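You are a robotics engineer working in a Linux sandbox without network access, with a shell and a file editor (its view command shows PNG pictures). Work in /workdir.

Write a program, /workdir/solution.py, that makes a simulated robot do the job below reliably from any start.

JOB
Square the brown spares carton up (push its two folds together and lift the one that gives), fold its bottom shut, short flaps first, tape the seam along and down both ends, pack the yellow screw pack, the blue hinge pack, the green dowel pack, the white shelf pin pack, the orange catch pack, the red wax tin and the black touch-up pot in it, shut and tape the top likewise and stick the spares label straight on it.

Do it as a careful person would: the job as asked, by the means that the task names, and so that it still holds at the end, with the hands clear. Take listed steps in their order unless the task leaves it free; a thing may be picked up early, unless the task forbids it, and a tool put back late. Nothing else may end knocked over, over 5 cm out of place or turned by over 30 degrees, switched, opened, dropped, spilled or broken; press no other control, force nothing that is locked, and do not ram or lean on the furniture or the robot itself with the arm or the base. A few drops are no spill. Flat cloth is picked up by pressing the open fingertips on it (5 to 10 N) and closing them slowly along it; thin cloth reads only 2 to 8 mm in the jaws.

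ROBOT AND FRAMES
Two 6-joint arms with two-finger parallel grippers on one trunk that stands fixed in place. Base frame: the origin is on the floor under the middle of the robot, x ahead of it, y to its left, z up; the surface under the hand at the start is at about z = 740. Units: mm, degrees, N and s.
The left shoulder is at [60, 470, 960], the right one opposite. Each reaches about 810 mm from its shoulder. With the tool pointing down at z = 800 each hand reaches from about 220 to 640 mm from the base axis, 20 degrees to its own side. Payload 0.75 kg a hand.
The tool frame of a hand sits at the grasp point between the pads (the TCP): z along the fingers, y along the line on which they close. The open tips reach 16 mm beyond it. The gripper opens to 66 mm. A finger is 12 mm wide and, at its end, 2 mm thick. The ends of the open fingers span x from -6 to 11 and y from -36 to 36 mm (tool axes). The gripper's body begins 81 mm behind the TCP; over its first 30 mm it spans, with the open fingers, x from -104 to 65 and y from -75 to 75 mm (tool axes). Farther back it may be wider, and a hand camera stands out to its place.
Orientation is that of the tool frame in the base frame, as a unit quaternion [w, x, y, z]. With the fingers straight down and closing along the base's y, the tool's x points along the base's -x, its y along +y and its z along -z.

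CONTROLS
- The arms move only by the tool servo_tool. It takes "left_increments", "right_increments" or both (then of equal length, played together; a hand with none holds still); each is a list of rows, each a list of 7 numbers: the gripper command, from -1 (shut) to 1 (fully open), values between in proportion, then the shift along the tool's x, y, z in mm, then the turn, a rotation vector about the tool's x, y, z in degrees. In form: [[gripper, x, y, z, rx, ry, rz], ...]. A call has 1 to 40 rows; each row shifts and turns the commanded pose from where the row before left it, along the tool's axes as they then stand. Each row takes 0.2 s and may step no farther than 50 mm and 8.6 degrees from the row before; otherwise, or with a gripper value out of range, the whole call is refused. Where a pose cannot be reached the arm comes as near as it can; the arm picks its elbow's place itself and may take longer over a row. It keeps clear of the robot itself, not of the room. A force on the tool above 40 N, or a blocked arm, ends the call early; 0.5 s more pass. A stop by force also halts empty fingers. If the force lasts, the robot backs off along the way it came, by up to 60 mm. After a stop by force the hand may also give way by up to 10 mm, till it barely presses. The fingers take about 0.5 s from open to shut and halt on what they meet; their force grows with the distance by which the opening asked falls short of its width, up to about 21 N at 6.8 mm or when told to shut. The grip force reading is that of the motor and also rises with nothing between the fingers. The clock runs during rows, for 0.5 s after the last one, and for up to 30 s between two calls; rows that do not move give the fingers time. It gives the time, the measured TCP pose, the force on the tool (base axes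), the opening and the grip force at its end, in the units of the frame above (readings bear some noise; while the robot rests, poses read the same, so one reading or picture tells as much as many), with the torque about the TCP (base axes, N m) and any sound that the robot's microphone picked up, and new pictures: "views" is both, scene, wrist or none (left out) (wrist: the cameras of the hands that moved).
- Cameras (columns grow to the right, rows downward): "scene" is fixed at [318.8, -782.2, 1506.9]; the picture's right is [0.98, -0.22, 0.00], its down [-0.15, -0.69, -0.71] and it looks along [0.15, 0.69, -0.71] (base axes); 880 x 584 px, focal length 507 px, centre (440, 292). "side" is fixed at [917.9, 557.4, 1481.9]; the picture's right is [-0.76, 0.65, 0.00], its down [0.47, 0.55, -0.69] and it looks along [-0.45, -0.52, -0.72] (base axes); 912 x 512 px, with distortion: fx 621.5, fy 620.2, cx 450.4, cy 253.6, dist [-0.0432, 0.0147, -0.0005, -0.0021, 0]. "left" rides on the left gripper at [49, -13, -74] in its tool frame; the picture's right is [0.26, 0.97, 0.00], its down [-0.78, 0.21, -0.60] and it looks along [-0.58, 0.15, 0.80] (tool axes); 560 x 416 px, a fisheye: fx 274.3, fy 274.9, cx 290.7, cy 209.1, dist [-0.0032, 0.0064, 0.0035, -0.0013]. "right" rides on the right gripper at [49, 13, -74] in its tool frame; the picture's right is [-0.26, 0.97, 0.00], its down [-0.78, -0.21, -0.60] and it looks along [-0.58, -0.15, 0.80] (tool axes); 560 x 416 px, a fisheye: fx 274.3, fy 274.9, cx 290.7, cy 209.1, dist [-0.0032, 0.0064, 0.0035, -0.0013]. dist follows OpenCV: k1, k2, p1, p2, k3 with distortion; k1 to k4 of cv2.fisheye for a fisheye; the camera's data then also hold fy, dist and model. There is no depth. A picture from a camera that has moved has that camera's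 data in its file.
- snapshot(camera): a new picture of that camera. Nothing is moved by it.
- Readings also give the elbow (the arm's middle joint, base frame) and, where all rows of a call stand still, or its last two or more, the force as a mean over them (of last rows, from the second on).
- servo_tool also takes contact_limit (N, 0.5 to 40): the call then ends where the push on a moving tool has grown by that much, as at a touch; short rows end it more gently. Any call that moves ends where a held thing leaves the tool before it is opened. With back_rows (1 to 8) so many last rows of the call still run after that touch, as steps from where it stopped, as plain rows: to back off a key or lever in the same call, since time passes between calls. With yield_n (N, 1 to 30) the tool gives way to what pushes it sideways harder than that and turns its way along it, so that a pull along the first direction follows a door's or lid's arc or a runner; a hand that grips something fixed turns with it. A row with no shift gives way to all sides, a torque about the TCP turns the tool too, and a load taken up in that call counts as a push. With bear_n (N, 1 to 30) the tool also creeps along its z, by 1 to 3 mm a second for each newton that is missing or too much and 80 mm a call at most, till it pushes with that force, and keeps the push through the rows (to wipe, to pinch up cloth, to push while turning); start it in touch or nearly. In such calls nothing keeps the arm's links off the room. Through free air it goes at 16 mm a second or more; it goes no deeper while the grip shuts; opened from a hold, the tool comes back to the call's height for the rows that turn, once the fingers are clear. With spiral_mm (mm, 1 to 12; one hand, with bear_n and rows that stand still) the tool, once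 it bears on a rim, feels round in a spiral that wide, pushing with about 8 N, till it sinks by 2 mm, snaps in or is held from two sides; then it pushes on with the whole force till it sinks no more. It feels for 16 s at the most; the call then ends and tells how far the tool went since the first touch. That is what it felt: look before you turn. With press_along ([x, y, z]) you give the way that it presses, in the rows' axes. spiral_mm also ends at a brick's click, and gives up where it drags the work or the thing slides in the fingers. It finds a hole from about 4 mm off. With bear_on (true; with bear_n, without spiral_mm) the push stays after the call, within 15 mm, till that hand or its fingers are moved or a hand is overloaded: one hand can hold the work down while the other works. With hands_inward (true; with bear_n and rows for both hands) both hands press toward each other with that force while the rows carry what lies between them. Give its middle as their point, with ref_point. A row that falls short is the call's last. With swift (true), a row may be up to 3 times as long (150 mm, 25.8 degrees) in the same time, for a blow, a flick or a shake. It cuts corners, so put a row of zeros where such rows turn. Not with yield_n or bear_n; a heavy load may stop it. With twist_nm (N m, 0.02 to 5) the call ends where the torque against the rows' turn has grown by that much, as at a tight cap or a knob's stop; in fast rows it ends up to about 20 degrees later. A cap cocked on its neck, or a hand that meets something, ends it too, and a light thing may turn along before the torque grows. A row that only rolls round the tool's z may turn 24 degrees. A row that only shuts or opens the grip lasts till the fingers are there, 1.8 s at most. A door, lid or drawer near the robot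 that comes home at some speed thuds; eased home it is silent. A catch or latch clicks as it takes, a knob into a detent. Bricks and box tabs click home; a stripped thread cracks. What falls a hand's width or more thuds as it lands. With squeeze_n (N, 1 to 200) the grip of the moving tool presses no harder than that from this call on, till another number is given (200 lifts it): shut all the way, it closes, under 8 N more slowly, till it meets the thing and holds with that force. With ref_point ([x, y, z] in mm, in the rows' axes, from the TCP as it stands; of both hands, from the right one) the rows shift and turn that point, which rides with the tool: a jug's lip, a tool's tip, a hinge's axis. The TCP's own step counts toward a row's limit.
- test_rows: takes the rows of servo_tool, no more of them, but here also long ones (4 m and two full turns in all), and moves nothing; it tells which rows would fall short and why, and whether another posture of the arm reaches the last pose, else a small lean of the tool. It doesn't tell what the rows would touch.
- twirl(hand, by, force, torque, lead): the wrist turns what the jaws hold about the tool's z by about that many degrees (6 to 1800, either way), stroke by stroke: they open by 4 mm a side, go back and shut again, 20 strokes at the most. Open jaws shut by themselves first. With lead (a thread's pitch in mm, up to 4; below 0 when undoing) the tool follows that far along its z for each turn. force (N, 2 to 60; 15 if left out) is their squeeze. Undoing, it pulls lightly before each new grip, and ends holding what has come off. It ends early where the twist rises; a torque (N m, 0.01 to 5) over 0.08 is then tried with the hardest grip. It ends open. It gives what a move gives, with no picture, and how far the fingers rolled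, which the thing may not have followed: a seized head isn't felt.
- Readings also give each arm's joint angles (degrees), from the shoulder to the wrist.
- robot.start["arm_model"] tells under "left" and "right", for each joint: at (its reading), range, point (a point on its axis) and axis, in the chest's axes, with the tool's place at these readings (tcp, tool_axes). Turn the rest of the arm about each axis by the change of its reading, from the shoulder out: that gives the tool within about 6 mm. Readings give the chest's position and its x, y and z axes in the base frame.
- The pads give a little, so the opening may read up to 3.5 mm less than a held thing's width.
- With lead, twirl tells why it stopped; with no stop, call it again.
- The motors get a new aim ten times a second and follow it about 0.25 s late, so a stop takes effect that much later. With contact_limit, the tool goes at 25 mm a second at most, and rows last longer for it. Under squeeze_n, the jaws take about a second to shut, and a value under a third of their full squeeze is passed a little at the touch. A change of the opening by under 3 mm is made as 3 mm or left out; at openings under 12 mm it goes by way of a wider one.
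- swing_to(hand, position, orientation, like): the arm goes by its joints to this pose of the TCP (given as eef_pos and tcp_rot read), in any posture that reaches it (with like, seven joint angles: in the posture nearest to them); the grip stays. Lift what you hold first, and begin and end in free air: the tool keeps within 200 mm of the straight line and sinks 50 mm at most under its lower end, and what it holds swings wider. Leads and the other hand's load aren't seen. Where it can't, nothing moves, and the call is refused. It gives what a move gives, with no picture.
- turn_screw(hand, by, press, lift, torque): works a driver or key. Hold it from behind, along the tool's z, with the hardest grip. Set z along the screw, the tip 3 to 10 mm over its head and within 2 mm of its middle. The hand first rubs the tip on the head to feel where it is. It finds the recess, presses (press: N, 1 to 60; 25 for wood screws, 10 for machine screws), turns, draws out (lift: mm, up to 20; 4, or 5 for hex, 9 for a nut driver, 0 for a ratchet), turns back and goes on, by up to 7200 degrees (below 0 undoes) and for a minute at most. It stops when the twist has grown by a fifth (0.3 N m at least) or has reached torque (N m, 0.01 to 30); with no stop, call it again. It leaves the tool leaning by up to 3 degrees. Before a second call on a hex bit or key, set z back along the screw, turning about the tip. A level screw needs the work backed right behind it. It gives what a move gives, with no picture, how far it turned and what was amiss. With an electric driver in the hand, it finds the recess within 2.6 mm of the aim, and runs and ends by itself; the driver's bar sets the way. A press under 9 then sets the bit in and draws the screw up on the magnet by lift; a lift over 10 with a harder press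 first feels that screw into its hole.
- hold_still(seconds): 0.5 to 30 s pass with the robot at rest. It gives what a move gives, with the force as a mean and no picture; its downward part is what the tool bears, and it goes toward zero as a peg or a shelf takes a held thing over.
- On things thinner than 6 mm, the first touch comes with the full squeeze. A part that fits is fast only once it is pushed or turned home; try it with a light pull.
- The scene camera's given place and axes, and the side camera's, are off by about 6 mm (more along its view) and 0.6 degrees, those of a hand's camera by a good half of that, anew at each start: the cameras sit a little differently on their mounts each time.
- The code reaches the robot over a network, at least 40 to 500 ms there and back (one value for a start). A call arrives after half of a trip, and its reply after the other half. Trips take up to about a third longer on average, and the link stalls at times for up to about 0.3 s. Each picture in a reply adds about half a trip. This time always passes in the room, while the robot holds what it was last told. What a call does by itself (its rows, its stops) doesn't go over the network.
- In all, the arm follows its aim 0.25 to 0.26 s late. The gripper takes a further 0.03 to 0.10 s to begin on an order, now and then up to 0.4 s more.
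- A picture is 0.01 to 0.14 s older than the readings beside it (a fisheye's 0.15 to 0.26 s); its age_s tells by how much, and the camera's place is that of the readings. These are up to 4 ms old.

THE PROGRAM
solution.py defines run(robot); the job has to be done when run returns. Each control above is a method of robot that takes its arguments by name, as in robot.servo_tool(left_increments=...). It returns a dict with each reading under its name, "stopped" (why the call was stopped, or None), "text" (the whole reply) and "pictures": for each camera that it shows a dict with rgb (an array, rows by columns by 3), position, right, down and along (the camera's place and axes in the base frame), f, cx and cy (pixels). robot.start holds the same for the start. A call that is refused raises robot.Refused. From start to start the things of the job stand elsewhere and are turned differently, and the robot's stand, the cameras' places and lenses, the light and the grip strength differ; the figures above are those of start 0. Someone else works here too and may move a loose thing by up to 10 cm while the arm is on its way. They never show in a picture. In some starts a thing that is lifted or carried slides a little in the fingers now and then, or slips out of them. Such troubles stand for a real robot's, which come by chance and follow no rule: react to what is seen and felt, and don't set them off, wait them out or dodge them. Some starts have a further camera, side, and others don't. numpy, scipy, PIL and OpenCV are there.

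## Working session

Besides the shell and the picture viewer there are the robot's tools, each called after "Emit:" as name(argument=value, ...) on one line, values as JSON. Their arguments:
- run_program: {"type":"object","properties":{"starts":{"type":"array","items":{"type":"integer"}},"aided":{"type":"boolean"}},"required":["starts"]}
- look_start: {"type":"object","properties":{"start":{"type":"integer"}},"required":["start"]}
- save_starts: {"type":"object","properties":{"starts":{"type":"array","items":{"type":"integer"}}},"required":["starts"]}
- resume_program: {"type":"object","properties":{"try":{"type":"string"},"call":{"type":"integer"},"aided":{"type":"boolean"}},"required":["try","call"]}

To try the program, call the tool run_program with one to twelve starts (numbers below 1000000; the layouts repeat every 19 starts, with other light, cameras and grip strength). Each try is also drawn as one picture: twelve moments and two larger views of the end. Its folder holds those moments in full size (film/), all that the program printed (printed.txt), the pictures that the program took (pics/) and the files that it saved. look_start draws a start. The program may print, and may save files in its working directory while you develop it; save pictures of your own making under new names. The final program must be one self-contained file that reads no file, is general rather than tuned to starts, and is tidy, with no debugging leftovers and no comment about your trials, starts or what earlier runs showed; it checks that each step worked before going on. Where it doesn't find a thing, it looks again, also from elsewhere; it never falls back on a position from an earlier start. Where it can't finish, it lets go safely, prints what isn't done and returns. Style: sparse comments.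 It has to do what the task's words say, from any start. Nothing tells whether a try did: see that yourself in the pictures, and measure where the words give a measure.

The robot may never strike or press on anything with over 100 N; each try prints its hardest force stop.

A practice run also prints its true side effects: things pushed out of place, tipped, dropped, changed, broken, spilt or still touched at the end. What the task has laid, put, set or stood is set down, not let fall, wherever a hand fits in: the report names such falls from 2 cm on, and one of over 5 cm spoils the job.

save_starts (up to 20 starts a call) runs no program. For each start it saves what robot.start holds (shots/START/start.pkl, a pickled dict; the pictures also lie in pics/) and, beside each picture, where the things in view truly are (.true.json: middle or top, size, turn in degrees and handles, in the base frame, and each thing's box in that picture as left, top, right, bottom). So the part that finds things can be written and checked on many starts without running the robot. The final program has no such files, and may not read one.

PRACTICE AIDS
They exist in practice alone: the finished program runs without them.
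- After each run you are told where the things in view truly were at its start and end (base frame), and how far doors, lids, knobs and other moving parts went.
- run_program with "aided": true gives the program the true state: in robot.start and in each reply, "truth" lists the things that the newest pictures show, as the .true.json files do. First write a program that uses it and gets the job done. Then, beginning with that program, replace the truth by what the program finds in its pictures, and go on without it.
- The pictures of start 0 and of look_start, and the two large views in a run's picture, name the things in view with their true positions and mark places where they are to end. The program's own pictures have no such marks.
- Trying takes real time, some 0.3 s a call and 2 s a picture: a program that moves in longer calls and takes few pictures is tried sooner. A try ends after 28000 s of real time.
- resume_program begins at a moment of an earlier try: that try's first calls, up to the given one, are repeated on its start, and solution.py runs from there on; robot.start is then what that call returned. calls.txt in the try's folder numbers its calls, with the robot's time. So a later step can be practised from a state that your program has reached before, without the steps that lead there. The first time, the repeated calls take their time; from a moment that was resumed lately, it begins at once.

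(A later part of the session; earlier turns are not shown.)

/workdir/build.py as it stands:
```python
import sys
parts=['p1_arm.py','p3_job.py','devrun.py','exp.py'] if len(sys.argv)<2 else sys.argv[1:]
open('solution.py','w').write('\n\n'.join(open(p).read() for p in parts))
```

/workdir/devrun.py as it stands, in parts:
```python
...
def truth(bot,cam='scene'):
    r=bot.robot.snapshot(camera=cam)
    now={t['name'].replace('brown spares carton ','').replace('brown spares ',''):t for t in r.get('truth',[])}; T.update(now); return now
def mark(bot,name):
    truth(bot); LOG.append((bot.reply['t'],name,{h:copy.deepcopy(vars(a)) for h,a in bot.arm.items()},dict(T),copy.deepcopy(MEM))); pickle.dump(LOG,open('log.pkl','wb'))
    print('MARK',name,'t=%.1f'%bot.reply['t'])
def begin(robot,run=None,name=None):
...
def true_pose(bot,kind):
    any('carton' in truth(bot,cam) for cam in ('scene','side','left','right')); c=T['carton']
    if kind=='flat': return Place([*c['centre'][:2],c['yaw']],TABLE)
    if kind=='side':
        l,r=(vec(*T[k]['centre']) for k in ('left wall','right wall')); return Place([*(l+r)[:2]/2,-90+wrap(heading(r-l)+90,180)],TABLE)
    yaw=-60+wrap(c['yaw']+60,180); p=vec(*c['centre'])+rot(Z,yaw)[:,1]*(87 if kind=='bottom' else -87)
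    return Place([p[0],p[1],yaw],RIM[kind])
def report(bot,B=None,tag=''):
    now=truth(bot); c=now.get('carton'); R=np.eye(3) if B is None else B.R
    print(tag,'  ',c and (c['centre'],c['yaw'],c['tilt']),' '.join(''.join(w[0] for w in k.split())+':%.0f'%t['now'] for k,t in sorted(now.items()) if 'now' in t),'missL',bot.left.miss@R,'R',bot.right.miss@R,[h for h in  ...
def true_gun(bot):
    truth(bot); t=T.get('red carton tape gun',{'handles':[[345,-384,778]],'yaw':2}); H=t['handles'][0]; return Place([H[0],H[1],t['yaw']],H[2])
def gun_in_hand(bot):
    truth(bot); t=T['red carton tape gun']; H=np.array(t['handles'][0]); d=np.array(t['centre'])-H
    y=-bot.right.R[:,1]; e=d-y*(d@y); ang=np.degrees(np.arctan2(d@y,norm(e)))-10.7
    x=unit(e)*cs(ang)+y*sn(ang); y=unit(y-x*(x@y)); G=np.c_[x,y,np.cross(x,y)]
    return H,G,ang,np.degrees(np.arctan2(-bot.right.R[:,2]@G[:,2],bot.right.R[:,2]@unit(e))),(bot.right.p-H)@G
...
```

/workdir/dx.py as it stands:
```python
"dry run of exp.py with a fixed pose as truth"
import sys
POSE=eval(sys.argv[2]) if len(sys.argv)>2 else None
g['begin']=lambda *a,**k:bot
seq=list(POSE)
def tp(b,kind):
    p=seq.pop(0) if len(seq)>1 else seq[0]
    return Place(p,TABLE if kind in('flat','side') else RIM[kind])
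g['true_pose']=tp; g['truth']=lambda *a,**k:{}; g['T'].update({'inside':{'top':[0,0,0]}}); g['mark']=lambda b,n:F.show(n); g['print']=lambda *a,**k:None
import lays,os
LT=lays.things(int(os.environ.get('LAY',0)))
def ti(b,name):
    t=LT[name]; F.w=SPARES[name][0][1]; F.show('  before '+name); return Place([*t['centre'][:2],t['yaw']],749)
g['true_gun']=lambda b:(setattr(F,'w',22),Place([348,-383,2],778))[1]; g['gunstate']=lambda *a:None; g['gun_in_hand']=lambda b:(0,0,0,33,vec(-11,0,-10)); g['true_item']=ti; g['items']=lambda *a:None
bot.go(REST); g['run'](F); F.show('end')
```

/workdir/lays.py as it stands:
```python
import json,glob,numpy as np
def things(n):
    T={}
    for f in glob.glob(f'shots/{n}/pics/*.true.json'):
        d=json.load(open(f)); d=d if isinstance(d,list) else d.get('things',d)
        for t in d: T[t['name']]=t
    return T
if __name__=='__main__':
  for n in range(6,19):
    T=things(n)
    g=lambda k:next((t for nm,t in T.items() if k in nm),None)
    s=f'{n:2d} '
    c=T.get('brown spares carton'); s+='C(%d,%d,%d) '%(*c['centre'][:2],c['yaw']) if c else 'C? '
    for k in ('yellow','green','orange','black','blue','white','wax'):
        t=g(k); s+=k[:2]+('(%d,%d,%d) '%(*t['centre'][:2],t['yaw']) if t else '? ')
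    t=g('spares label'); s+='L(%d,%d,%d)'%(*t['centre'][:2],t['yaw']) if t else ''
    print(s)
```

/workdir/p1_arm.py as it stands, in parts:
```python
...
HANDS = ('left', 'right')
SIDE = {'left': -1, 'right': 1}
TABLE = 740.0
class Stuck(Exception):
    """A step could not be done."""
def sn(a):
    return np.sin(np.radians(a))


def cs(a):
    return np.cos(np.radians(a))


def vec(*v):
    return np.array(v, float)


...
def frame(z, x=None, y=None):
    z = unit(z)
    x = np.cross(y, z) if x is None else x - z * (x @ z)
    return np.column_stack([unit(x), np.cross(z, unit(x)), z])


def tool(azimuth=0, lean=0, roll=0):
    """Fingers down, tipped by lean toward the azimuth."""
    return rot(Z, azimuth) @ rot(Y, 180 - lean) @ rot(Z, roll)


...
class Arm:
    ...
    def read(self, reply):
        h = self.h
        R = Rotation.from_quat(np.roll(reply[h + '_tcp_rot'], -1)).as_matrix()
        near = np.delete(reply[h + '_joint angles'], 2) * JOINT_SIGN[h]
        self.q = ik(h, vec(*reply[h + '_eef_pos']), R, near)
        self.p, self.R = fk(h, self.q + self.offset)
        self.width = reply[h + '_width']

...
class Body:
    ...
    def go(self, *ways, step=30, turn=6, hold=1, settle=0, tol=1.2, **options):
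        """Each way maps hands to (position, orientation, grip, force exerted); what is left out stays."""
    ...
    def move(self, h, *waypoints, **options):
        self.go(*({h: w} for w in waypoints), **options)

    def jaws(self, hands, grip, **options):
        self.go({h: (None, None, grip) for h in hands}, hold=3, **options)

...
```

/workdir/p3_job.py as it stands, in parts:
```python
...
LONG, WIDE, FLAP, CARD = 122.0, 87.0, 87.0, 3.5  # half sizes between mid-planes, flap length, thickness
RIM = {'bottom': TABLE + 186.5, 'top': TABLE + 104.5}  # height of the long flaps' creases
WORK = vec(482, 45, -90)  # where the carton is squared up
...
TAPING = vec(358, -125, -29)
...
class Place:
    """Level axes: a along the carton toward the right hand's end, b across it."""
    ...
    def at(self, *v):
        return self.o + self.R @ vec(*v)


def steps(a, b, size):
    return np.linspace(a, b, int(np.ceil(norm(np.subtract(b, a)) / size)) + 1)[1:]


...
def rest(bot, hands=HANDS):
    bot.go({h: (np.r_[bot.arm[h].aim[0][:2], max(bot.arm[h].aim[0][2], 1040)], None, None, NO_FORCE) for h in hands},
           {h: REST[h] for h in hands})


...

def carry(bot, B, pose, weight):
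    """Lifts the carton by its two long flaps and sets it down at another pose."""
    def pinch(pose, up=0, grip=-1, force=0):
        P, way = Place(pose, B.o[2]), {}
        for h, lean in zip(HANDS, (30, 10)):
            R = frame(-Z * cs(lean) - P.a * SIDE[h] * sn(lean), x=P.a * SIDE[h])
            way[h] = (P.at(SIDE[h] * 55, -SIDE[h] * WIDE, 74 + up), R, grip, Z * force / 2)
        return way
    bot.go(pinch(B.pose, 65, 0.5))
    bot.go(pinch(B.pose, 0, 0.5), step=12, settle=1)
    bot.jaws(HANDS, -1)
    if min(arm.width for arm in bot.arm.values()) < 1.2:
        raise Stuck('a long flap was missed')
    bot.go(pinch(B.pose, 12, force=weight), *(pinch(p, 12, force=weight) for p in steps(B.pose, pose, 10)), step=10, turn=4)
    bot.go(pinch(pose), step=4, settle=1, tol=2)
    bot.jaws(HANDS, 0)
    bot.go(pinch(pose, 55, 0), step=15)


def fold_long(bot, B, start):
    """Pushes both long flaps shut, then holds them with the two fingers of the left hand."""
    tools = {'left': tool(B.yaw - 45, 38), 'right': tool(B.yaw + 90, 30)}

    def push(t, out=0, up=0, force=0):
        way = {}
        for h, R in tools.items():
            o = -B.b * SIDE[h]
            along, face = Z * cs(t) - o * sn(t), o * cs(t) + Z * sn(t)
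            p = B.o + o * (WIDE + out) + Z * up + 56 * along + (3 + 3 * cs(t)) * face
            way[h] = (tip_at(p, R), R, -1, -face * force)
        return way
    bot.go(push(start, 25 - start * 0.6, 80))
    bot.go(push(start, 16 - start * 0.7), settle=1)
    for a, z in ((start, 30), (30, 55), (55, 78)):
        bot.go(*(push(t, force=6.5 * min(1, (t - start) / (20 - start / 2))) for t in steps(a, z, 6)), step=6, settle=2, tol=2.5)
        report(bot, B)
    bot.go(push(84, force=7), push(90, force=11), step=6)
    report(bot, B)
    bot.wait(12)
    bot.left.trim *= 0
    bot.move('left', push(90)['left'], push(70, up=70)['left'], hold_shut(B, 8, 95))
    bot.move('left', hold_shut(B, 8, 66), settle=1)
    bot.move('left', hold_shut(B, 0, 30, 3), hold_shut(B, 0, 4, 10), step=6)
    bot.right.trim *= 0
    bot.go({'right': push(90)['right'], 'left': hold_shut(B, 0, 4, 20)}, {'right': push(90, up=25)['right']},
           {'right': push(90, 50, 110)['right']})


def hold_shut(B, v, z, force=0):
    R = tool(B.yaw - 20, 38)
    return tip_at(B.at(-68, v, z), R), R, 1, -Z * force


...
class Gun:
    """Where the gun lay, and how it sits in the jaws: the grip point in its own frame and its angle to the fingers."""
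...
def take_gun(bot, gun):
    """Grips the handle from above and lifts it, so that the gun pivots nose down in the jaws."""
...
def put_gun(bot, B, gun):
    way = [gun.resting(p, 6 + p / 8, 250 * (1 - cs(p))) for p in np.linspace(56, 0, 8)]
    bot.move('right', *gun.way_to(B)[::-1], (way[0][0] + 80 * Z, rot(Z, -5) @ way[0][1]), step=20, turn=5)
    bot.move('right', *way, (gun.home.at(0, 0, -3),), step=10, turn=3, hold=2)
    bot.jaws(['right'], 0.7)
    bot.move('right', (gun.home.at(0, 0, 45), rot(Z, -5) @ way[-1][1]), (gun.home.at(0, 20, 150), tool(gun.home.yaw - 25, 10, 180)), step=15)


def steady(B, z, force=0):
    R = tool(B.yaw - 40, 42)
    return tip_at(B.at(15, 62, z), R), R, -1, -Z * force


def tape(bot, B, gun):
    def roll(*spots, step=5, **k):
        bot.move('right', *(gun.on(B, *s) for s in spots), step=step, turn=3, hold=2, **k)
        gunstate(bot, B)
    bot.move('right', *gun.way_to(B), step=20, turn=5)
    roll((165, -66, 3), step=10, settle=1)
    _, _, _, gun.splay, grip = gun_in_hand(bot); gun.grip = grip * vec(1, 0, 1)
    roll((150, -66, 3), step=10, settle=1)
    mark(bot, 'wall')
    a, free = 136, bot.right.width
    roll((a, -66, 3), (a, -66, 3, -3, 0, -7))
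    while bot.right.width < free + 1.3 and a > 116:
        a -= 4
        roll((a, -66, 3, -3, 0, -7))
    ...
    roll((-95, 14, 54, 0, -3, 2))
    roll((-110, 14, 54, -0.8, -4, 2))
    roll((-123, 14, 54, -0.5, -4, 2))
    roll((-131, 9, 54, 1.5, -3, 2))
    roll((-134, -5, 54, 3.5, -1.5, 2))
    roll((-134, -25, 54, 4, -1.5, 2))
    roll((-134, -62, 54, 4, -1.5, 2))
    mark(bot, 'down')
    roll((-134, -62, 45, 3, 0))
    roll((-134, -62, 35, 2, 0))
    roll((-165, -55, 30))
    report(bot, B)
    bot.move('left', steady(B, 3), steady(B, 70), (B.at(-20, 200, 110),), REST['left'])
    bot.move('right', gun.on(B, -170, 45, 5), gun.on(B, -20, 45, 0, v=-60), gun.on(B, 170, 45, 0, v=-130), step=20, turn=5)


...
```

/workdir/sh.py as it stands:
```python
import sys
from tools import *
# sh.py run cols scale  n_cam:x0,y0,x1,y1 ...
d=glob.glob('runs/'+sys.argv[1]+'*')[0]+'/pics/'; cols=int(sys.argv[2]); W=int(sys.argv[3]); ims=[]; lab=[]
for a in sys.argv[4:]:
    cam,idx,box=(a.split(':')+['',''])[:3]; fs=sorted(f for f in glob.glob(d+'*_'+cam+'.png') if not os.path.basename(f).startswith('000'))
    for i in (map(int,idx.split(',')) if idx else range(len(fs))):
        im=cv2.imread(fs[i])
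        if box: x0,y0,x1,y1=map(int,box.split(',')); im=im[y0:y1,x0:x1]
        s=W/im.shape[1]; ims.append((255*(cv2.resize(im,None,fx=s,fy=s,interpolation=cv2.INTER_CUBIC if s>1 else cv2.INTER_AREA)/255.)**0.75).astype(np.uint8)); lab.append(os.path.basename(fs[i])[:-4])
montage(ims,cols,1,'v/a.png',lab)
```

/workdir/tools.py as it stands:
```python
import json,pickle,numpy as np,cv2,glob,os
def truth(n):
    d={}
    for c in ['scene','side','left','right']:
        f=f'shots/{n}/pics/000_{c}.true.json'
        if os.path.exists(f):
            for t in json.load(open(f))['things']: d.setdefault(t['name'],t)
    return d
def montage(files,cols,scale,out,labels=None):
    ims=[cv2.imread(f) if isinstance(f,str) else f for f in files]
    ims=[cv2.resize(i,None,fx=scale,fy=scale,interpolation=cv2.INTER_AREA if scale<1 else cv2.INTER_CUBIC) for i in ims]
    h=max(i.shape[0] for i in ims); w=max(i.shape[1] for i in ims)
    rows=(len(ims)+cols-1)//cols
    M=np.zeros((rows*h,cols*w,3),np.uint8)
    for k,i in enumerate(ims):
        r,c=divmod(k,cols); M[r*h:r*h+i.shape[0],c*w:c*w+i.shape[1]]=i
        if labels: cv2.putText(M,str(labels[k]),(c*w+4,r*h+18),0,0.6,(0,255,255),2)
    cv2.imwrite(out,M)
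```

Emit:
resume_program(try="runs/053_start0", call=345, aided=true)

```text
start 0: the program ran to its end; ended at 1127 s after 130 calls; force stops 0; side effects: none; picture: runs/054_start0/film.png
truly, at the start (base frame, mm): brown spares carton middle [405.0, 20.0, 742.0], turned -95.0 degrees; yellow screw pack middle [386.0, 237.0, 766.0], turned -67.0 degrees; brown spares carton inside top [361.0, 23.0, 828.0], turned -95.0 degrees; blue hinge pack middle [354.0, 331.0, 762.0], turned -74.0 degrees; green dowel pack middle [462.0, 262.0, 769.0], turned -76.0 degrees; white shelf pin pack middle [430.0, 357.0, 764.0], turned -65.0 degrees; orange catch pack middle [538.0, 287.0, 763.0], turned -69.0 degrees; red wax tin middle [511.0, 384.0, 761.0], turned -71.0 degrees; black touch-up pot middle [612.0, 317.0, 769.0], turned -71.0 degrees; spares label middle [436.0, -502.0, 824.0], turned -90.0 degrees; brown spares carton back bottom flap middle [297.0, -141.0, 752.0], turned to 0.0 degrees (shut 90.0, open 0.0); brown spares carton back wall middle [390.0, -150.0, 752.0], turned to 178.0 degrees (shut 90.0, open 0.0); brown spares carton front bottom flap middle [312.0, 28.0, 742.0], turned to 0.0 degrees (shut 90.0, open 0.0); brown spares carton right bottom flap middle [297.0, -177.0, 745.0], turned to -0.0 degrees (shut 90.0, open 0.0); brown spares carton left bottom flap middle [319.0, 62.0, 749.0], turned to 0.0 degrees (shut 90.0, open 0.0); brown spares carton right wall middle [387.0, -185.0, 745.0], turned to 2.0 degrees (shut 90.0, open 0.0)
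truly, at the end (base frame, mm): brown spares carton middle [436.0, -23.0, 792.0], turned -37.0 degrees; yellow screw pack middle [360.0, -122.0, 763.0], turned -37.0 degrees; blue hinge pack middle [345.0, -24.0, 760.0], turned 143.0 degrees; green dowel pack middle [412.0, -59.0, 765.0], turned -35.0 degrees; white shelf pin pack middle [302.0, -76.0, 762.0], turned 143.0 degrees; orange catch pack middle [426.0, -180.0, 761.0], turned -26.0 degrees; red wax tin middle [468.0, -117.0, 759.0], turned -18.0 degrees; black touch-up pot middle [364.0, -117.0, 800.0], turned -21.0 degrees; spares label middle [436.0, -502.0, 824.0], turned -90.0 degrees; red carton tape gun middle [446.0, -362.0, 778.0], turned 2.0 degrees; tape gun board middle [440.0, -432.0, 744.0], turned -90.0 degrees; label feeder middle [462.0, -502.0, 786.0], turned -90.0 degrees; brown spares carton back wall middle [332.0, -163.0, 792.0], turned to 90.1 degrees (shut 90.0, open 0.0); brown spares carton back top flap middle [358.0, -128.0, 843.0], turned to 90.2 degrees (shut 90.0, open 0.0); brown spares carton right top flap middle [447.0, -140.0, 839.0], turned to 90.0 degrees (shut 90.0, open 0.0); brown spares carton right wall middle [482.0, -166.0, 792.0], turned to 89.9 degrees (shut 90.0, open 0.0)
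truly, parts that move: brown spares carton back bottom flap turns from 90 (shut) to 0 (open) degrees: 0 at the start, 0 to 90.1 on the way, 90 at the end; brown spares carton back wall turns from 90 (shut) to 0 (open) degrees: 178 at the start, 90.1 to 178 on the way, 90.1 at the end; brown spares carton front bottom flap turns from 90 (shut) to 0 (open) degrees: 0 at the start, 0 to 90.1 on the way, 90 at the end; brown spares carton right bottom flap turns from 90 (shut) to 0 (open) degrees: -0 at the start, -0 to -0 on the way, -0 at the end; brown spares carton left bottom flap turns from 90 (shut) to 0 (open) degrees: 0 at the start, 0 to 89.9 on the way, 89.7 at the end; brown spares carton right wall turns from 90 (shut) to 0 (open) degrees: 2 at the start, 2 to 89.9 on the way, 89.9 at the end; brown spares carton left wall turns from 90 (shut) to 0 (open) degrees: 89.8 at the start, 89.7 to 89.9 on the way, 89.9 at the end; brown spares carton left top flap turns from 90 (shut) to 0 (open) degrees: 0 at the start, -87.6 to 135.3 on the way, 90 at the end
 [10.4 -2.2  0.5] ['rip', 'snap', 'rip']
  roller [137.6   8.6  -7.9] lam 7 oop 4 phi 29 tw 7 [-13.    2.8 -10.4] w 23.2 miss [ 8.9 -0.7  2.2] ['rip']
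  roller [129.3  12.9   6.3] lam 5 oop 4 phi 30 tw 5 [-13.9   2.  -10.4] w 22.7 miss [-3.8  1.6  8.7] []
  roller [108.5  14.8  12.9] lam -1 oop 4 phi 30 tw 1 [-14.7   1.3  -9.4] w 21.8 miss [-5.6  1.8  4.8] []
  roller [107.2  12.1  12.4] lam -2 oop 3 phi 30 tw 1 [-14.7   1.7 -10.4] w 21.8 miss [-6.8  3.1  0. ] []
  roller [106.   13.1  13.1] lam -3 oop 3 phi 30 tw 1 [-14.4   1.3 -10. ] w 21.8 miss [-3.5  2.   1.8] ['rip']
  roller [82.3 16.1 13.3] lam -5 oop 4 phi 30 tw 0 [-14.    1.4  -9.9] w 21.8 miss [-0.9  0.5  2.3] ['rip']
  roller [-0.6 14.9 13. ] lam -6 oop 3 phi 30 tw -0 [-14.2   1.   -8.8] w 21.8 miss [-0.1  1.4  1.4] ['rip', 'rip', 'rip']
MARK half t=1024.1
  roller [-99.5  13.8  12.3] lam -6 oop 3 phi 30 tw -1 [-14.7   0.4  -8. ] w 21.8 miss [-2.6  1.4  0.8] ['rip', 'rip', 'rip']
MARK end t=1041.5
  roller [-99.7   1.9  12.7] lam 10 oop -1 phi 34 tw -1 [-13.9   0.2  -6.7] w 21.9 miss [-2.5  2.1  0.6] []
  roller [-97.3   2.3  12.9] lam 30 oop -0 phi 34 tw -0 [-14.3   0.7  -6.4] w 21.8 miss [1.9 1.2 3.6] ['rip', 'rip']
  roller [-96.    2.7  12.3] lam 54 oop -1 phi 35 tw 0 [-14.3   0.1  -5.8] w 21.8 miss [2.1 2.1 5.5] ['rip']
  roller [-110.3    5.6   13.8] lam 55 oop -0 phi 34 tw 5 [-14.4   1.3  -5.8] w 22.7 miss [0.8 1.8 5.9] ['rip']
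  roller [-167.1   23.8  -31.9] lam 42 oop 5 phi 29 tw -7 [-16.7  -2.4  -6.1] w 23.0 miss [-4.9 -1.5 -3.7] []
  roller [-139.1   34.9  -11. ] lam 48 oop 6 phi 29 tw -6 [-17.1  -1.7  -6.5] w 23.0 miss [6.4 3.8 0.6] []
  roller [-135.6   19.8  -14.1] lam 52 oop 4 phi 32 tw -8 [-16.7  -0.7  -6.5] w 23.7 miss [-0.1 -0.2 -1.6] []
  roller [-133.5   15.2  -26.3] lam 52 oop 2 phi 32 tw -7 [-16.9  -0.3  -6.8] w 23.8 miss [-0.4  0.5  4.1] []
  roller [-135.2    7.4  -64.7] lam 52 oop 1 phi 33 tw -8 [-16.8  -1.1  -6.7] w 23.8 miss [-2.1 -0.3  2.3] ['rip', 'snap', 'rip']
MARK down t=1074.6
  roller [-134.1    3.8  -65.6] lam 45 oop 1 phi 33 tw -7 [-16.8  -0.7  -6.3] w 23.8 miss [-6.2 -2.3 -3.5] []
  roller [-140.6    7.2  -63.2] lam 34 oop 2 phi 33 tw -7 [-17.3  -0.5  -6.7] w 23.8 miss [-10.3  -2.1   2.1] ['snap']
  roller [-177.5    6.7  -67.9] lam 27 oop 1 phi 33 tw -7 [-16.8  -0.2  -6.8] w 23.7 miss [-2.7  1.1 -4.1] []
    ([436.0, -23.0, 792.0], -37.0, 90) btf:90 fbf:90 ftf:90 ltf:90 rtf:90 missL [3.5 0.3 4.6] R [-2.7  1.1 -4.1] []
MARK taped2 t=1099.2
MARK put2 t=1126.3
```

```bash
cd /workdir; head -24 runs/054_start0/printed.txt | cut -c1-190
```

```text
    ([447.0, -28.0, 792.0], -91.0, 90) btf:-51 bw:90 ftf:-50 ltf:82 lw:90 rtf:83 rw:90 missL [-0.2 -2.  -2.3] R [ 0.3  0.4 -2.2] []
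MARK short2 t=863.8
    ([447.0, -28.0, 792.0], -91.0, 90) bbf:90 fbf:90 lbf:90 ltf:82 lw:90 rtf:83 rw:90 missL [-1.6  1.8 -1.7] R [1.7 3.2 0.5] []
[360.  -26.5 -91.2]
    ([446.0, -124.0, 792.0], -91.0, 90) lbf:90 ltf:82 lw:90 rtf:83 rw:90 missL [-4.8  7.3 -1. ] R [-1.2  1.  -0.5] []
[ 358.  -125.   -91.2]
    ([443.0, -17.0, 792.0], -38.0, 90) bw:90 lbf:90 ltf:82 lw:90 rtf:83 rw:90 missL [5.4 5.1 0.5] R [ 7.5 -3.3  2.4] []
[ 358. -125.  -29.]
    ([443.0, -17.0, 792.0], -38.0, 90) btf:-51 bw:90 ltf:82 lw:90 rtf:83 rw:90 missL [-1.6 -4.1 -2. ] R [ 0.8 -1.1 -2.6] []
MARK slid2 t=893.7
    ([453.0, -20.0, 792.0], -42.0, 90) bbf:90 btf:25 bw:90 fbf:90 ftf:26 ltf:84 rtf:84 missL [ 5.3  9.4 -1.3] R [-1.5  2.8  1.5] []
    ([436.0, -23.0, 792.0], -37.0, 90) btf:58 bw:90 fbf:90 ftf:59 ltf:88 rtf:88 missL [ -6.5 -14.6  -1.1] R [-0.6  3.2 -0.6] []
    ([436.0, -23.0, 792.0], -37.0, 90) btf:80 bw:90 fbf:90 ftf:83 ltf:89 rtf:89 missL [-2.2 -5.5 -2.5] R [-0.8  1.1 -0.3] []
    ([436.0, -23.0, 792.0], -37.0, 90) btf:90 bw:90 fbf:90 ftf:90 ltf:90 rtf:90 missL [-1.2 -2.8  3.6] R [-0.2 -0.   1.8] []
    ([436.0, -23.0, 792.0], -37.0, 90) btf:90 bw:90 ftf:90 lbf:90 ltf:90 lw:90 missL [-3.  -0.1  2.4] R [1.7 1.5 0.6] []
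MARK long2 t=951.4
MARK gun2 t=974.7
  roller [166.8   0.1 -65. ] lam 4 oop 0 phi 33 tw -1 [-12.2   0.7  -9.3] w 21.8 miss [-0.4 -0.5  0.4] []
  roller [152.9   1.1 -65.1] lam 4 oop 1 phi 33 tw 0 [-12.2   1.6  -9.9] w 21.8 miss [-0.5 -0.9  1.4] []
MARK wall t=994.7
  roller [139.6   7.5 -66.9] lam 5 oop 4 phi 30 tw 7 [-12.9   3.2  -9.9] w 23.0 miss [ 5.1 -0.1  1.2] ['rip']
  roller [138.3   6.2 -66.8] lam 5 oop 3 phi 30 tw 7 [-13.2   3.  -10.1] w 23.2 miss [ 9.7 -0.7  1.5] []
  roller [137.    5.7 -39. ] lam 6 oop 3 phi 30 tw 6 [-12.5   2.2  -9.8] w 23.2 miss [10.4 -2.2  0.5] ['rip', 'snap', 'rip']
  roller [137.6   8.6  -7.9] lam 7 oop 4 phi 29 tw 7 [-13.    2.8 -10.4] w 23.2 miss [ 8.9 -0.7  2.2] ['rip']
```

View /workdir/runs/054_start0/film.png

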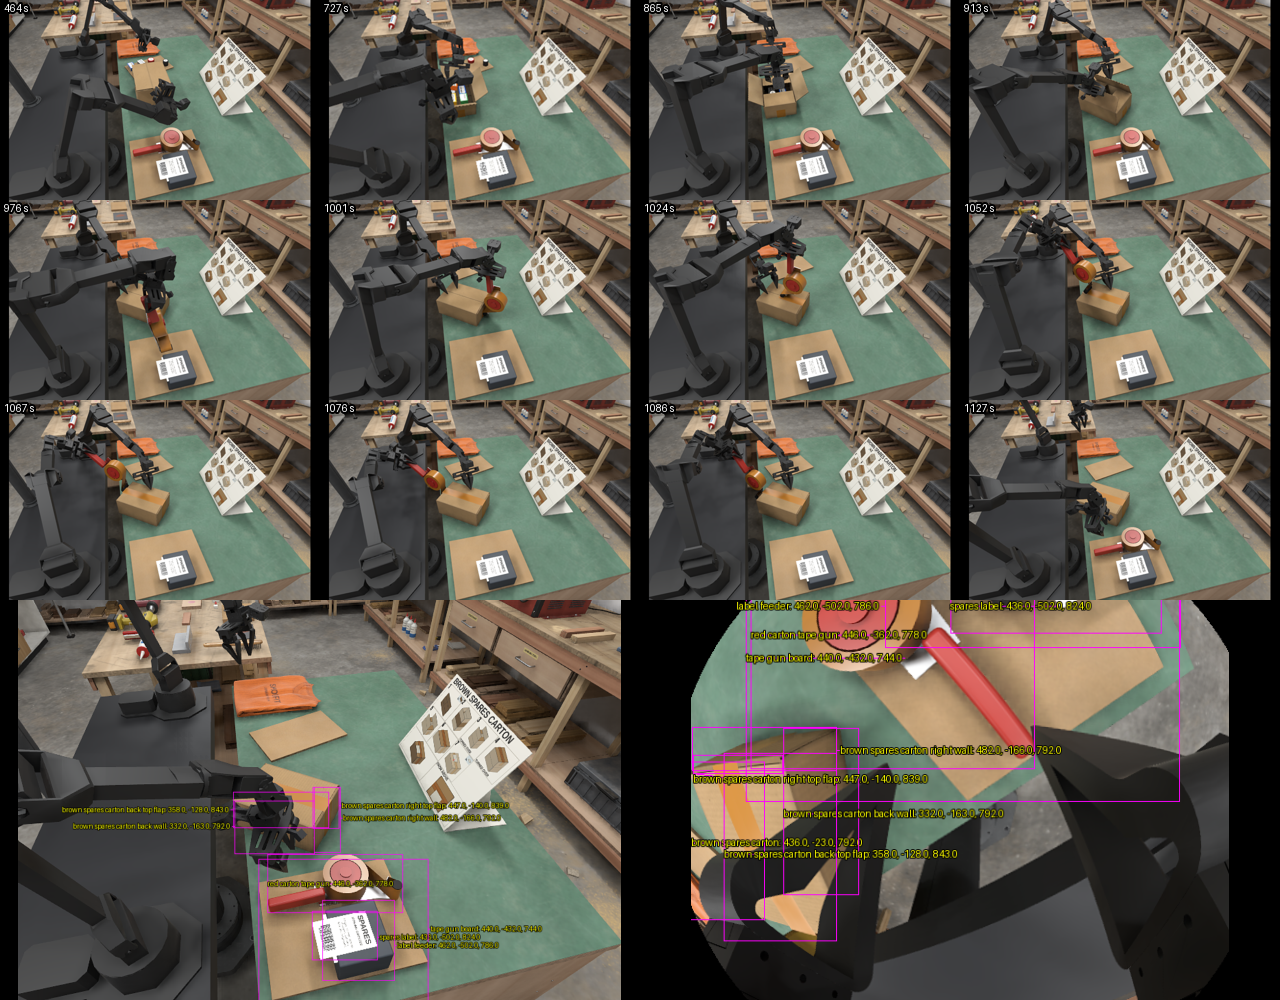

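```bash
cd /workdir
python - <<'E'
s=open('p3_job.py').read()
s=s.replace("'top': TABLE + 104.5}","'top': TABLE + 103}")
i,j=s.index('def carry'),s.index('def fold_long')
s=s[:i]+'''def carry(bot, B, pose, weight, splayed=0):
    """Lifts the carton by its two long flaps, first raising them if they are splayed, and sets it down at another pose."""
    def pinch(pose, up=0, grip=-1, force=0, out=0, bent=splayed > 0):
        P, way = Place(pose, B.o[2]), {}
        for h, lean in zip(HANDS, (30, 14)):
            a, o = P.a * SIDE[h], -P.b * SIDE[h]
            way[h] = (P.o + a * 28 + o * (WIDE + out) + Z * (74 + up), frame(-Z * cs(lean) - a * sn(lean), x=a), grip, Z * force / 2 - o * 4 * bent)
        return way

    def arc(pose, t, clear=0, up=0):
        return pinch(pose, FLAP * (cs(t) - 1) + up, 1, 0, max(0, FLAP * sn(t) - 30 + clear), np.clip((splayed - t) / 35, 0, 1))
    bot.go(arc(B.pose, splayed, 18, 70))
    bot.go(arc(B.pose, splayed, 18), step=12, settle=1)
    if splayed:
        bot.go(*(arc(B.pose, t) for t in np.linspace(splayed, 20, 6)), pinch(B.pose, 0, 1), step=8)
    bot.jaws(HANDS, -1, squeeze_n=200)
    if min(arm.width for arm in bot.arm.values()) < 1.2:
        raise Stuck('a long flap was missed')
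    bot.go(pinch(B.pose, 12, force=weight), *(pinch(p, 12, force=weight) for p in steps(B.pose, pose, 10)), step=10, turn=4)
    report(bot, B)
    bot.go(pinch(pose), step=4, settle=1, tol=2)
    bot.jaws(HANDS, 1)
    bot.go(*(arc(pose, t) for t in np.linspace(0, splayed, 6)), arc(pose, splayed, 12, 60), step=12)


'''+s[j:]
i,j=s.index("    roll((165, -66, 3), step=10, settle=1)"),s.index("    roll((-134, -62, 45, 3, 0))")
s=s[:i]+'''    roll((165, -74, 3), step=10, settle=1)
    _, _, _, gun.splay, grip = gun_in_hand(bot); gun.grip = grip * vec(1, 0, 1)
    roll((150, -74, 3), step=10, settle=1)
    mark(bot, 'wall')
    a, free = 136, bot.right.width
    roll((a, -74, 3), (a, -74, 3, -3, 0, -11))
    while bot.right.width < free + 1.3 and a > 116:
        a -= 4
        roll((a, -74, 3, -3, 0, -11))
    roll((a, -60, 4, -3, 1, -11), (a, -38, 5, -3, 1, -12))
    roll((a, -10, 5, -3, 1, -12))
    roll((136, -2, 4, -1.8, 1, -12), (133, 7, 2, -1.5, -1, -13), (124, 12, -1, -1.2, -4, -13), (110, 14, -4, -1.2, -7, -13))
    roll((80, 14, -6, -1.2, -7, -13), (0, 14, -6, -1.2, -7, -13))
    mark(bot, 'half')
    bot.move('left', hold_shut(B, 0, 4), hold_shut(B, 0, 50), (B.at(-100, 200, 110),))
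    roll((-85, 14, -6, -1.2, -7, -13))
    bot.move('left', (B.at(-20, 200, 110), steady(B, 0)[1], -1), steady(B, 50))
    bot.move('left', steady(B, 3), steady(B, 3, 12), step=8)
    mark(bot, 'end')
    finish(bot, B, gun, roll)


def finish(bot, B, gun, roll):
    def corner(t, lean, down=0):
        press = 7 - t / 36
        return -124 - 12 * sn(t), 2 + 12 * cs(t) - down, lean, press * sn(t) - 1.2 * cs(t), -press * cs(t) - 1.2 * sn(t), 0
    roll((-100, 14, 0, -1.2, -7, -8))
    roll((-115, 14, 6, -1.2, -7, -3))
    for k in ((0, 12), (20, 26), (45, 42), (65, 54), (90, 54, 2), (90, 54, 12), (90, 54, 35), (90, 54, 66)):
        roll(corner(*k))
    mark(bot, 'down')
'''+s[j:]
open('p3_job.py','w').write(s)
E
cat >> devrun.py <<'E'
def inspect(bot,B):
    bot.move('left',(B.at(-120,150,150),tool(B.yaw-30,30),1),(B.at(-165,10,40),tool(B.yaw-10,5),1)); truth(bot,'left')
    bot.move('left',(B.at(-120,150,150),tool(B.yaw-30,30),1)); rest(bot,['left'])
    bot.move('right',(B.at(170,-20,150),tool(B.yaw+150,0),1),(B.at(165,-10,30),tool(B.yaw+170,0),1)); truth(bot,'right')
    bot.move('right',(B.at(170,-20,150),)); rest(bot); truth(bot); truth(bot,'side')
E
cat > exp.py <<'E'
def run(robot):
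    bot=begin(robot,'054','short2')
    carry(bot,true_pose(bot,'top'),TAPING,8,50); report(bot); mark(bot,'carried2')
    fold_long(bot,true_pose(bot,'top'),-45); report(bot); mark(bot,'long2')
    gun=Gun(true_gun(bot),bot.right); take_gun(bot,gun); mark(bot,'gun2')
    B=true_pose(bot,'top'); tape(bot,B,gun); mark(bot,'taped2')
    put_gun(bot,B,gun); mark(bot,'put2'); inspect(bot,B)
E
python build.py; python dry.py dx.py "[[360,-25,-90],[358,-125,-29]]" 2>&1 | tail -12; grep " 86[34]\." runs/054_start0/calls.txt
```

```text
carried2 t28 n11 ('l' 16 -40 49 35 -24 72 53) ('r' 37 67 16 103 8 47 -28) plat/table (159, 172) (39, 195)
long2 t69 n27 ('l' 18 -72 38 84 30 28 -46) ('r' 8 44 9 124 28 18 -42) plat/table (37, 98) (84, 138)
gun2 t87 n32 ('r' 6 13 6 95 4 96 -169) plat/table (64, 106)
wall t101 n37 ('r' 13 10 2 78 10 113 -148) plat/table (307, 296)
half t122 n47 ('r' 41 27 13 88 19 51 -44) plat/table (313, 297)
end t136 n51 ('l' 12 -55 40 77 -25 22 34) ('r' 50 48 -4 92 13 60 -15) plat/table (47, 109) (293, 385)
down t161 n61 ('r' 32 106 33 71 -66 94 33) plat/table (87, 180)
taped2 t180 n66 ('l' 12 -55 39 76 -25 22 34) ('r' 35 106 35 77 -65 89 43) plat/table (100, 193) (149, 129)
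put2 t204 n71 ('r' 8 14 3 103 -3 60 -167) plat/table (63, 103)
end t224 n77 ('l' 34 -56 6 98 -2 44 4) ('r' 26 29 30 47 0 100 -112) plat/table (55, 214) (202, 206)
354 863.8 s servo_tool
355 864.2 s snapshot
356 864.7 s snapshot
```

Emit:
resume_program(try="runs/054_start0", call=356, aided=true)

```text
start 0: the program ran to its end; ended at 1144 s after 122 calls; force stops 0; side effects: none; picture: runs/055_start0/film.png
truly, at the start (base frame, mm): brown spares carton middle [405.0, 20.0, 742.0], turned -95.0 degrees; yellow screw pack middle [386.0, 237.0, 766.0], turned -67.0 degrees; brown spares carton inside top [361.0, 23.0, 828.0], turned -95.0 degrees; blue hinge pack middle [354.0, 331.0, 762.0], turned -74.0 degrees; green dowel pack middle [462.0, 262.0, 769.0], turned -76.0 degrees; white shelf pin pack middle [430.0, 357.0, 764.0], turned -65.0 degrees; orange catch pack middle [538.0, 287.0, 763.0], turned -69.0 degrees; red wax tin middle [511.0, 384.0, 761.0], turned -71.0 degrees; black touch-up pot middle [612.0, 317.0, 769.0], turned -71.0 degrees; spares label middle [436.0, -502.0, 824.0], turned -90.0 degrees; brown spares carton back bottom flap middle [297.0, -141.0, 752.0], turned to 0.0 degrees (shut 90.0, open 0.0); brown spares carton back wall middle [390.0, -150.0, 752.0], turned to 178.0 degrees (shut 90.0, open 0.0); brown spares carton front bottom flap middle [312.0, 28.0, 742.0], turned to 0.0 degrees (shut 90.0, open 0.0); brown spares carton right bottom flap middle [297.0, -177.0, 745.0], turned to -0.0 degrees (shut 90.0, open 0.0); brown spares carton left bottom flap middle [319.0, 62.0, 749.0], turned to 0.0 degrees (shut 90.0, open 0.0); brown spares carton right wall middle [387.0, -185.0, 745.0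], turned to 2.0 degrees (shut 90.0, open 0.0)
truly, at the end (base frame, mm): brown spares carton middle [360.0, -32.0, 792.0], turned -20.0 degrees; spares label middle [436.0, -502.0, 824.0], turned -90.0 degrees; brown spares carton back top flap middle [316.0, -155.0, 843.0], turned to 90.2 degrees (shut 90.0, open 0.0); brown spares carton back wall middle [301.0, -195.0, 792.0], turned to 90.2 degrees (shut 90.0, open 0.0); red carton tape gun middle [451.0, -363.0, 778.0], turned 1.0 degrees; label feeder middle [462.0, -502.0, 786.0], turned -90.0 degrees; tape gun board middle [440.0, -432.0, 744.0], turned -90.0 degrees; spares board middle [484.0, 322.0, 744.0], turned -72.0 degrees; brown spares carton right top flap middle [404.0, -141.0, 839.0], turned to 90.0 degrees (shut 90.0, open 0.0); brown spares carton left top flap middle [256.0, -87.0, 839.0], turned to 90.0 degrees (shut 90.0, open 0.0); brown spares carton right wall middle [445.0, -156.0, 792.0], turned to 89.8 degrees (shut 90.0, open 0.0); brown spares carton front top flap middle [345.0, -73.0, 843.0], turned to 90.3 degrees (shut 90.0, open 0.0); brown spares carton left wall middle [216.0, -72.0, 792.0], turned to 89.8 degrees (shut 90.0, open 0.0); orange work shirt middle [423.0, 630.0, 751.0], its own corners (two of the hem, then the upper outer ends) [[580.0, 676.0, 748.0], [580.0, 584.0, 750.0], [478.0, 530.0, 750.0], [478.0, 731.0, 750.0]], the middle of its top edge [606.0, 630.0, 742.0], 29% lying open
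truly, parts that move: brown spares carton back bottom flap turns from 90 (shut) to 0 (open) degrees: 0 at the start, 0 to 90 on the way, 90 at the end; brown spares carton back wall turns from 90 (shut) to 0 (open) degrees: 178 at the start, 90.1 to 178 on the way, 90.2 at the end; brown spares carton front bottom flap turns from 90 (shut) to 0 (open) degrees: 0 at the start, 0 to 90 on the way, 90 at the end; brown spares carton right bottom flap turns from 90 (shut) to 0 (open) degrees: -0 at the start, -0 to 89.7 on the way, 89.7 at the end; brown spares carton left bottom flap turns from 90 (shut) to 0 (open) degrees: 0 at the start, 0 to 89.7 on the way, 89.7 at the end; brown spares carton right wall turns from 90 (shut) to 0 (open) degrees: 2 at the start, 2 to 89.8 on the way, 89.8 at the end; brown spares carton left top flap turns from 90 (shut) to 0 (open) degrees: -49.1 at the start, -49.1 to 135.3 on the way, 90 at the end; brown spares carton front top flap turns from 90 (shut) to 0 (open) degrees: -50.3 at the start, -50.3 to 90.3 on the way, 90.3 at the end
=996.1
  roller [138.7  -3.5 -77.6] lam 5 oop 2 phi 29 tw 7 [-11.    3.3 -10.2] w 23.2 miss [ 5.1 -2.5 -1.1] ['rip']
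  roller [137.5  -4.1 -39.8] lam 6 oop 2 phi 29 tw 7 [-11.2   3.2  -9.4] w 23.2 miss [ 6.  -3.3  0.9] ['rip', 'snap', 'rip']
  roller [138.6  -0.4  -9.6] lam 7 oop 3 phi 28 tw 7 [-10.6   3.3 -10.3] w 23.2 miss [ 6.1 -2.6  2.5] ['rip']
  roller [131.5  -6.4   6.2] lam 2 oop 2 phi 29 tw 5 [-11.7   2.9  -9.8] w 22.7 miss [ 1.1 -0.5 -2.1] []
  roller [128.9  -4.4   8.8] lam 20 oop 3 phi 27 tw 22 [-16.2   0.1 -10.4] w 40.0 miss [17.6 -5.1  1.5] ['rip', 'rip']
MARK half t=1016.2
  roller [-111.5  -17.6   14. ] lam -12 oop -1 phi 32 tw -6 [-17.9  -0.3 -12.1] w 23.2 miss [-1.   1.4  1. ] ['rip', 'snap']
MARK end t=1032.9
  roller [-112.4  -20.6   12.7] lam -11 oop -2 phi 33 tw -10 [-15.9 -42.8 -17.1] w 23.2 miss [-2.7  1.   1.6] []
  roller [-112.4  -20.7   12.7] lam -11 oop -2 phi 31 tw -14 [  0.1 -86.9 -21.8] w 22.9 miss [-6.6  0.3 -6.9] []
  roller [-112.4  -20.2   12.7] lam -11 oop -2 phi 31 tw -19 [   9.3 -120.   -23.7] w 22.6 miss [-4.3 -0.1 -7.8] []
  roller [-112.4  -19.2   12.7] lam -11 oop -1 phi 32 tw -36 [  36.9 -179.4  -20.6] w 22.9 miss [-6.9 -0.9 -9.6] []
  roller [-112.4  -19.2   12.7] lam -11 oop -1 phi 33 tw -55 [  79.  -236.6  -19.3] w 26.4 miss [-8.1 -1.6 -6.4] ['rip']
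  roller [-112.3  -17.    12.6] lam -11 oop -1 phi 34 tw -69 [ 119.  -267.4  -11.1] w 30.6 miss [-5.5 -1.5 -3.7] ['snap', 'rip']
  roller [-112.2  -16.    12.6] lam -11 oop -1 phi 35 tw -71 [ 118.8 -264.9   -8.1] w 33.3 miss [-4.6 -1.2 -0.6] []
  roller [-112.2  -16.    12.6] lam -11 oop -1 phi 35 tw -71 [ 126.1 -263.1   -7.7] w 33.6 miss [-4.1 -1.6  1.9] ['rip']
  roller [-112.1  -14.2   12.6] lam -11 oop -1 phi 38 tw -72 [ 138.8 -266.    -3.4] w 33.0 miss [-9.2  1.  13. ] ['snap', 'rip', 'snap']
  roller [-111.8  -11.6   12.5] lam -11 oop -0 phi 41 tw -72 [ 160.4 -266.5    3.7] w 29.4 miss [-13.5   4.2  22.7] ['rip', 'snap']
MARK down t=1067.8
  roller [-112.3  -17.5   12.6] lam -11 oop -1 phi 37 tw -63 [ 140.5 -243.5  -15.7] w 28.2 miss [-19.9  -0.7   9.5] ['rip', 'snap']
  roller [-112.4  -21.3   12.8] lam -11 oop -2 phi 36 tw -52 [ 109.9 -220.6  -25.9] w 25.8 miss [-28.3  -3.1  13.2] []
  roller [-112.4  -20.3   12.7] lam -11 oop -2 phi 33 tw -46 [ 106.  -214.5  -26.4] w 23.0 miss [-6.3  0.9  1.9] []
    ([360.0, -32.0, 792.0], -20.0, 90) btf:90 fbf:90 ftf:90 ltf:90 rtf:90 rw:90 missL [7.6 3.  5.7] R [-6.3  0.9  1.9] []
MARK taped2 t=1092.5
MARK put2 t=1118.2
```

```bash
cd /workdir; head -16 runs/055_start0/printed.txt | cut -c1-190; ls runs/055_start0/pics | grep -c scene.png; python sh.py 055 4 320 left:-1 right:-1 side:-1:250,100,700,450 scene:-1:200,150,500,400 scene:-50,-46,-44,-42,-40,-36,-34,-30:180,80,560,400
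```

```text
    ([401.0, -47.0, 811.0], -28.0, 93) btf:4 bw:90 ftf:-1 ltf:82 rtf:83 rw:90 missL [2.2 1.3 3.3] R [-1.7  0.4  0.2] []
    ([399.0, -46.0, 792.0], -27.0, 90) btf:-16 bw:90 fbf:90 ftf:-20 ltf:82 rtf:83 missL [ 0.6 -0.8 -5.2] R [-0.5  0.9 -0. ] []
MARK carried2 t=900.2
    ([407.0, -47.0, 792.0], -30.0, 90) btf:27 bw:90 fbf:90 ftf:27 ltf:84 rtf:84 missL [ 6.9  6.6 -0.1] R [ 0.5  0.3 -1.7] []
    ([383.0, -48.0, 792.0], -24.0, 90) btf:59 bw:90 fbf:90 ftf:57 ltf:88 rtf:88 missL [-3.4 -6.5 -2.7] R [-2.8  2.9 -1.1] []
    ([384.0, -49.0, 792.0], -24.0, 90) btf:81 bw:90 fbf:90 ftf:82 ltf:89 rtf:89 missL [-0.2 -0.9  0.1] R [-0.7  0.8  0.1] []
    ([384.0, -49.0, 792.0], -24.0, 90) btf:90 bw:90 fbf:90 ftf:90 ltf:90 rtf:90 missL [0.8 0.3 5.1] R [0.5 0.4 2.9] []
    ([384.0, -49.0, 792.0], -24.0, 90) btf:90 bw:90 ftf:90 lbf:90 ltf:90 lw:90 missL [ 0.5 -0.6  4. ] R [2.3 1.6 0.7] []
MARK long2 t=955.1
MARK gun2 t=978.0
  roller [168.    7.3 -71.4] lam 4 oop 2 phi 31 tw -0 [ -9.8   1.6 -10.4] w 21.8 miss [ 1.1  1.1 -0. ] []
  roller [148.3  -0.7 -74.3] lam 3 oop -1 phi 32 tw -1 [-10.4   0.8  -9.5] w 21.8 miss [-0.7  0.8  0.3] []
MARK wall t=996.1
  roller [138.7  -3.5 -77.6] lam 5 oop 2 phi 29 tw 7 [-11.    3.3 -10.2] w 23.2 miss [ 5.1 -2.5 -1.1] ['rip']
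  roller [137.5  -4.1 -39.8] lam 6 oop 2 phi 29 tw 7 [-11.2   3.2  -9.4] w 23.2 miss [ 6.  -3.3  0.9] ['rip', 'snap', 'rip']
  roller [138.6  -0.4  -9.6] lam 7 oop 3 phi 28 tw 7 [-10.6   3.3 -10.3] w 23.2 miss [ 6.1 -2.6  2.5] ['rip']
45Traceback (most recent call last):
  File "/workdir/sh.py", line 8, in <module>
    im=cv2.imread(fs[i])
                  ~~^^^
IndexError: list index out of range
```

View /workdir/v/a.png

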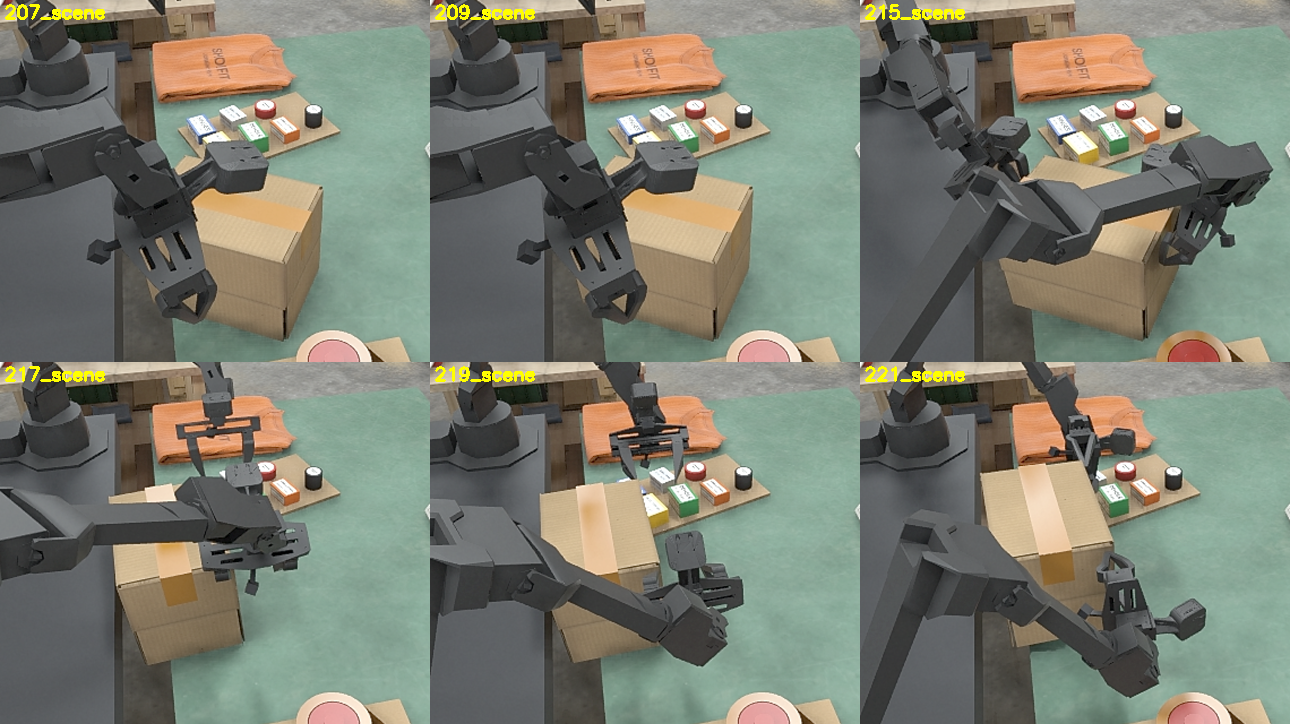

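```bash
cd /workdir; python sh.py 055 4 320 left:-1 right:-1 side:-1:250,100,700,450 scene:-1:200,150,500,400 scene:20,21,22,24,26,31,33,35:180,80,560,400
```

```text
(no output)
```

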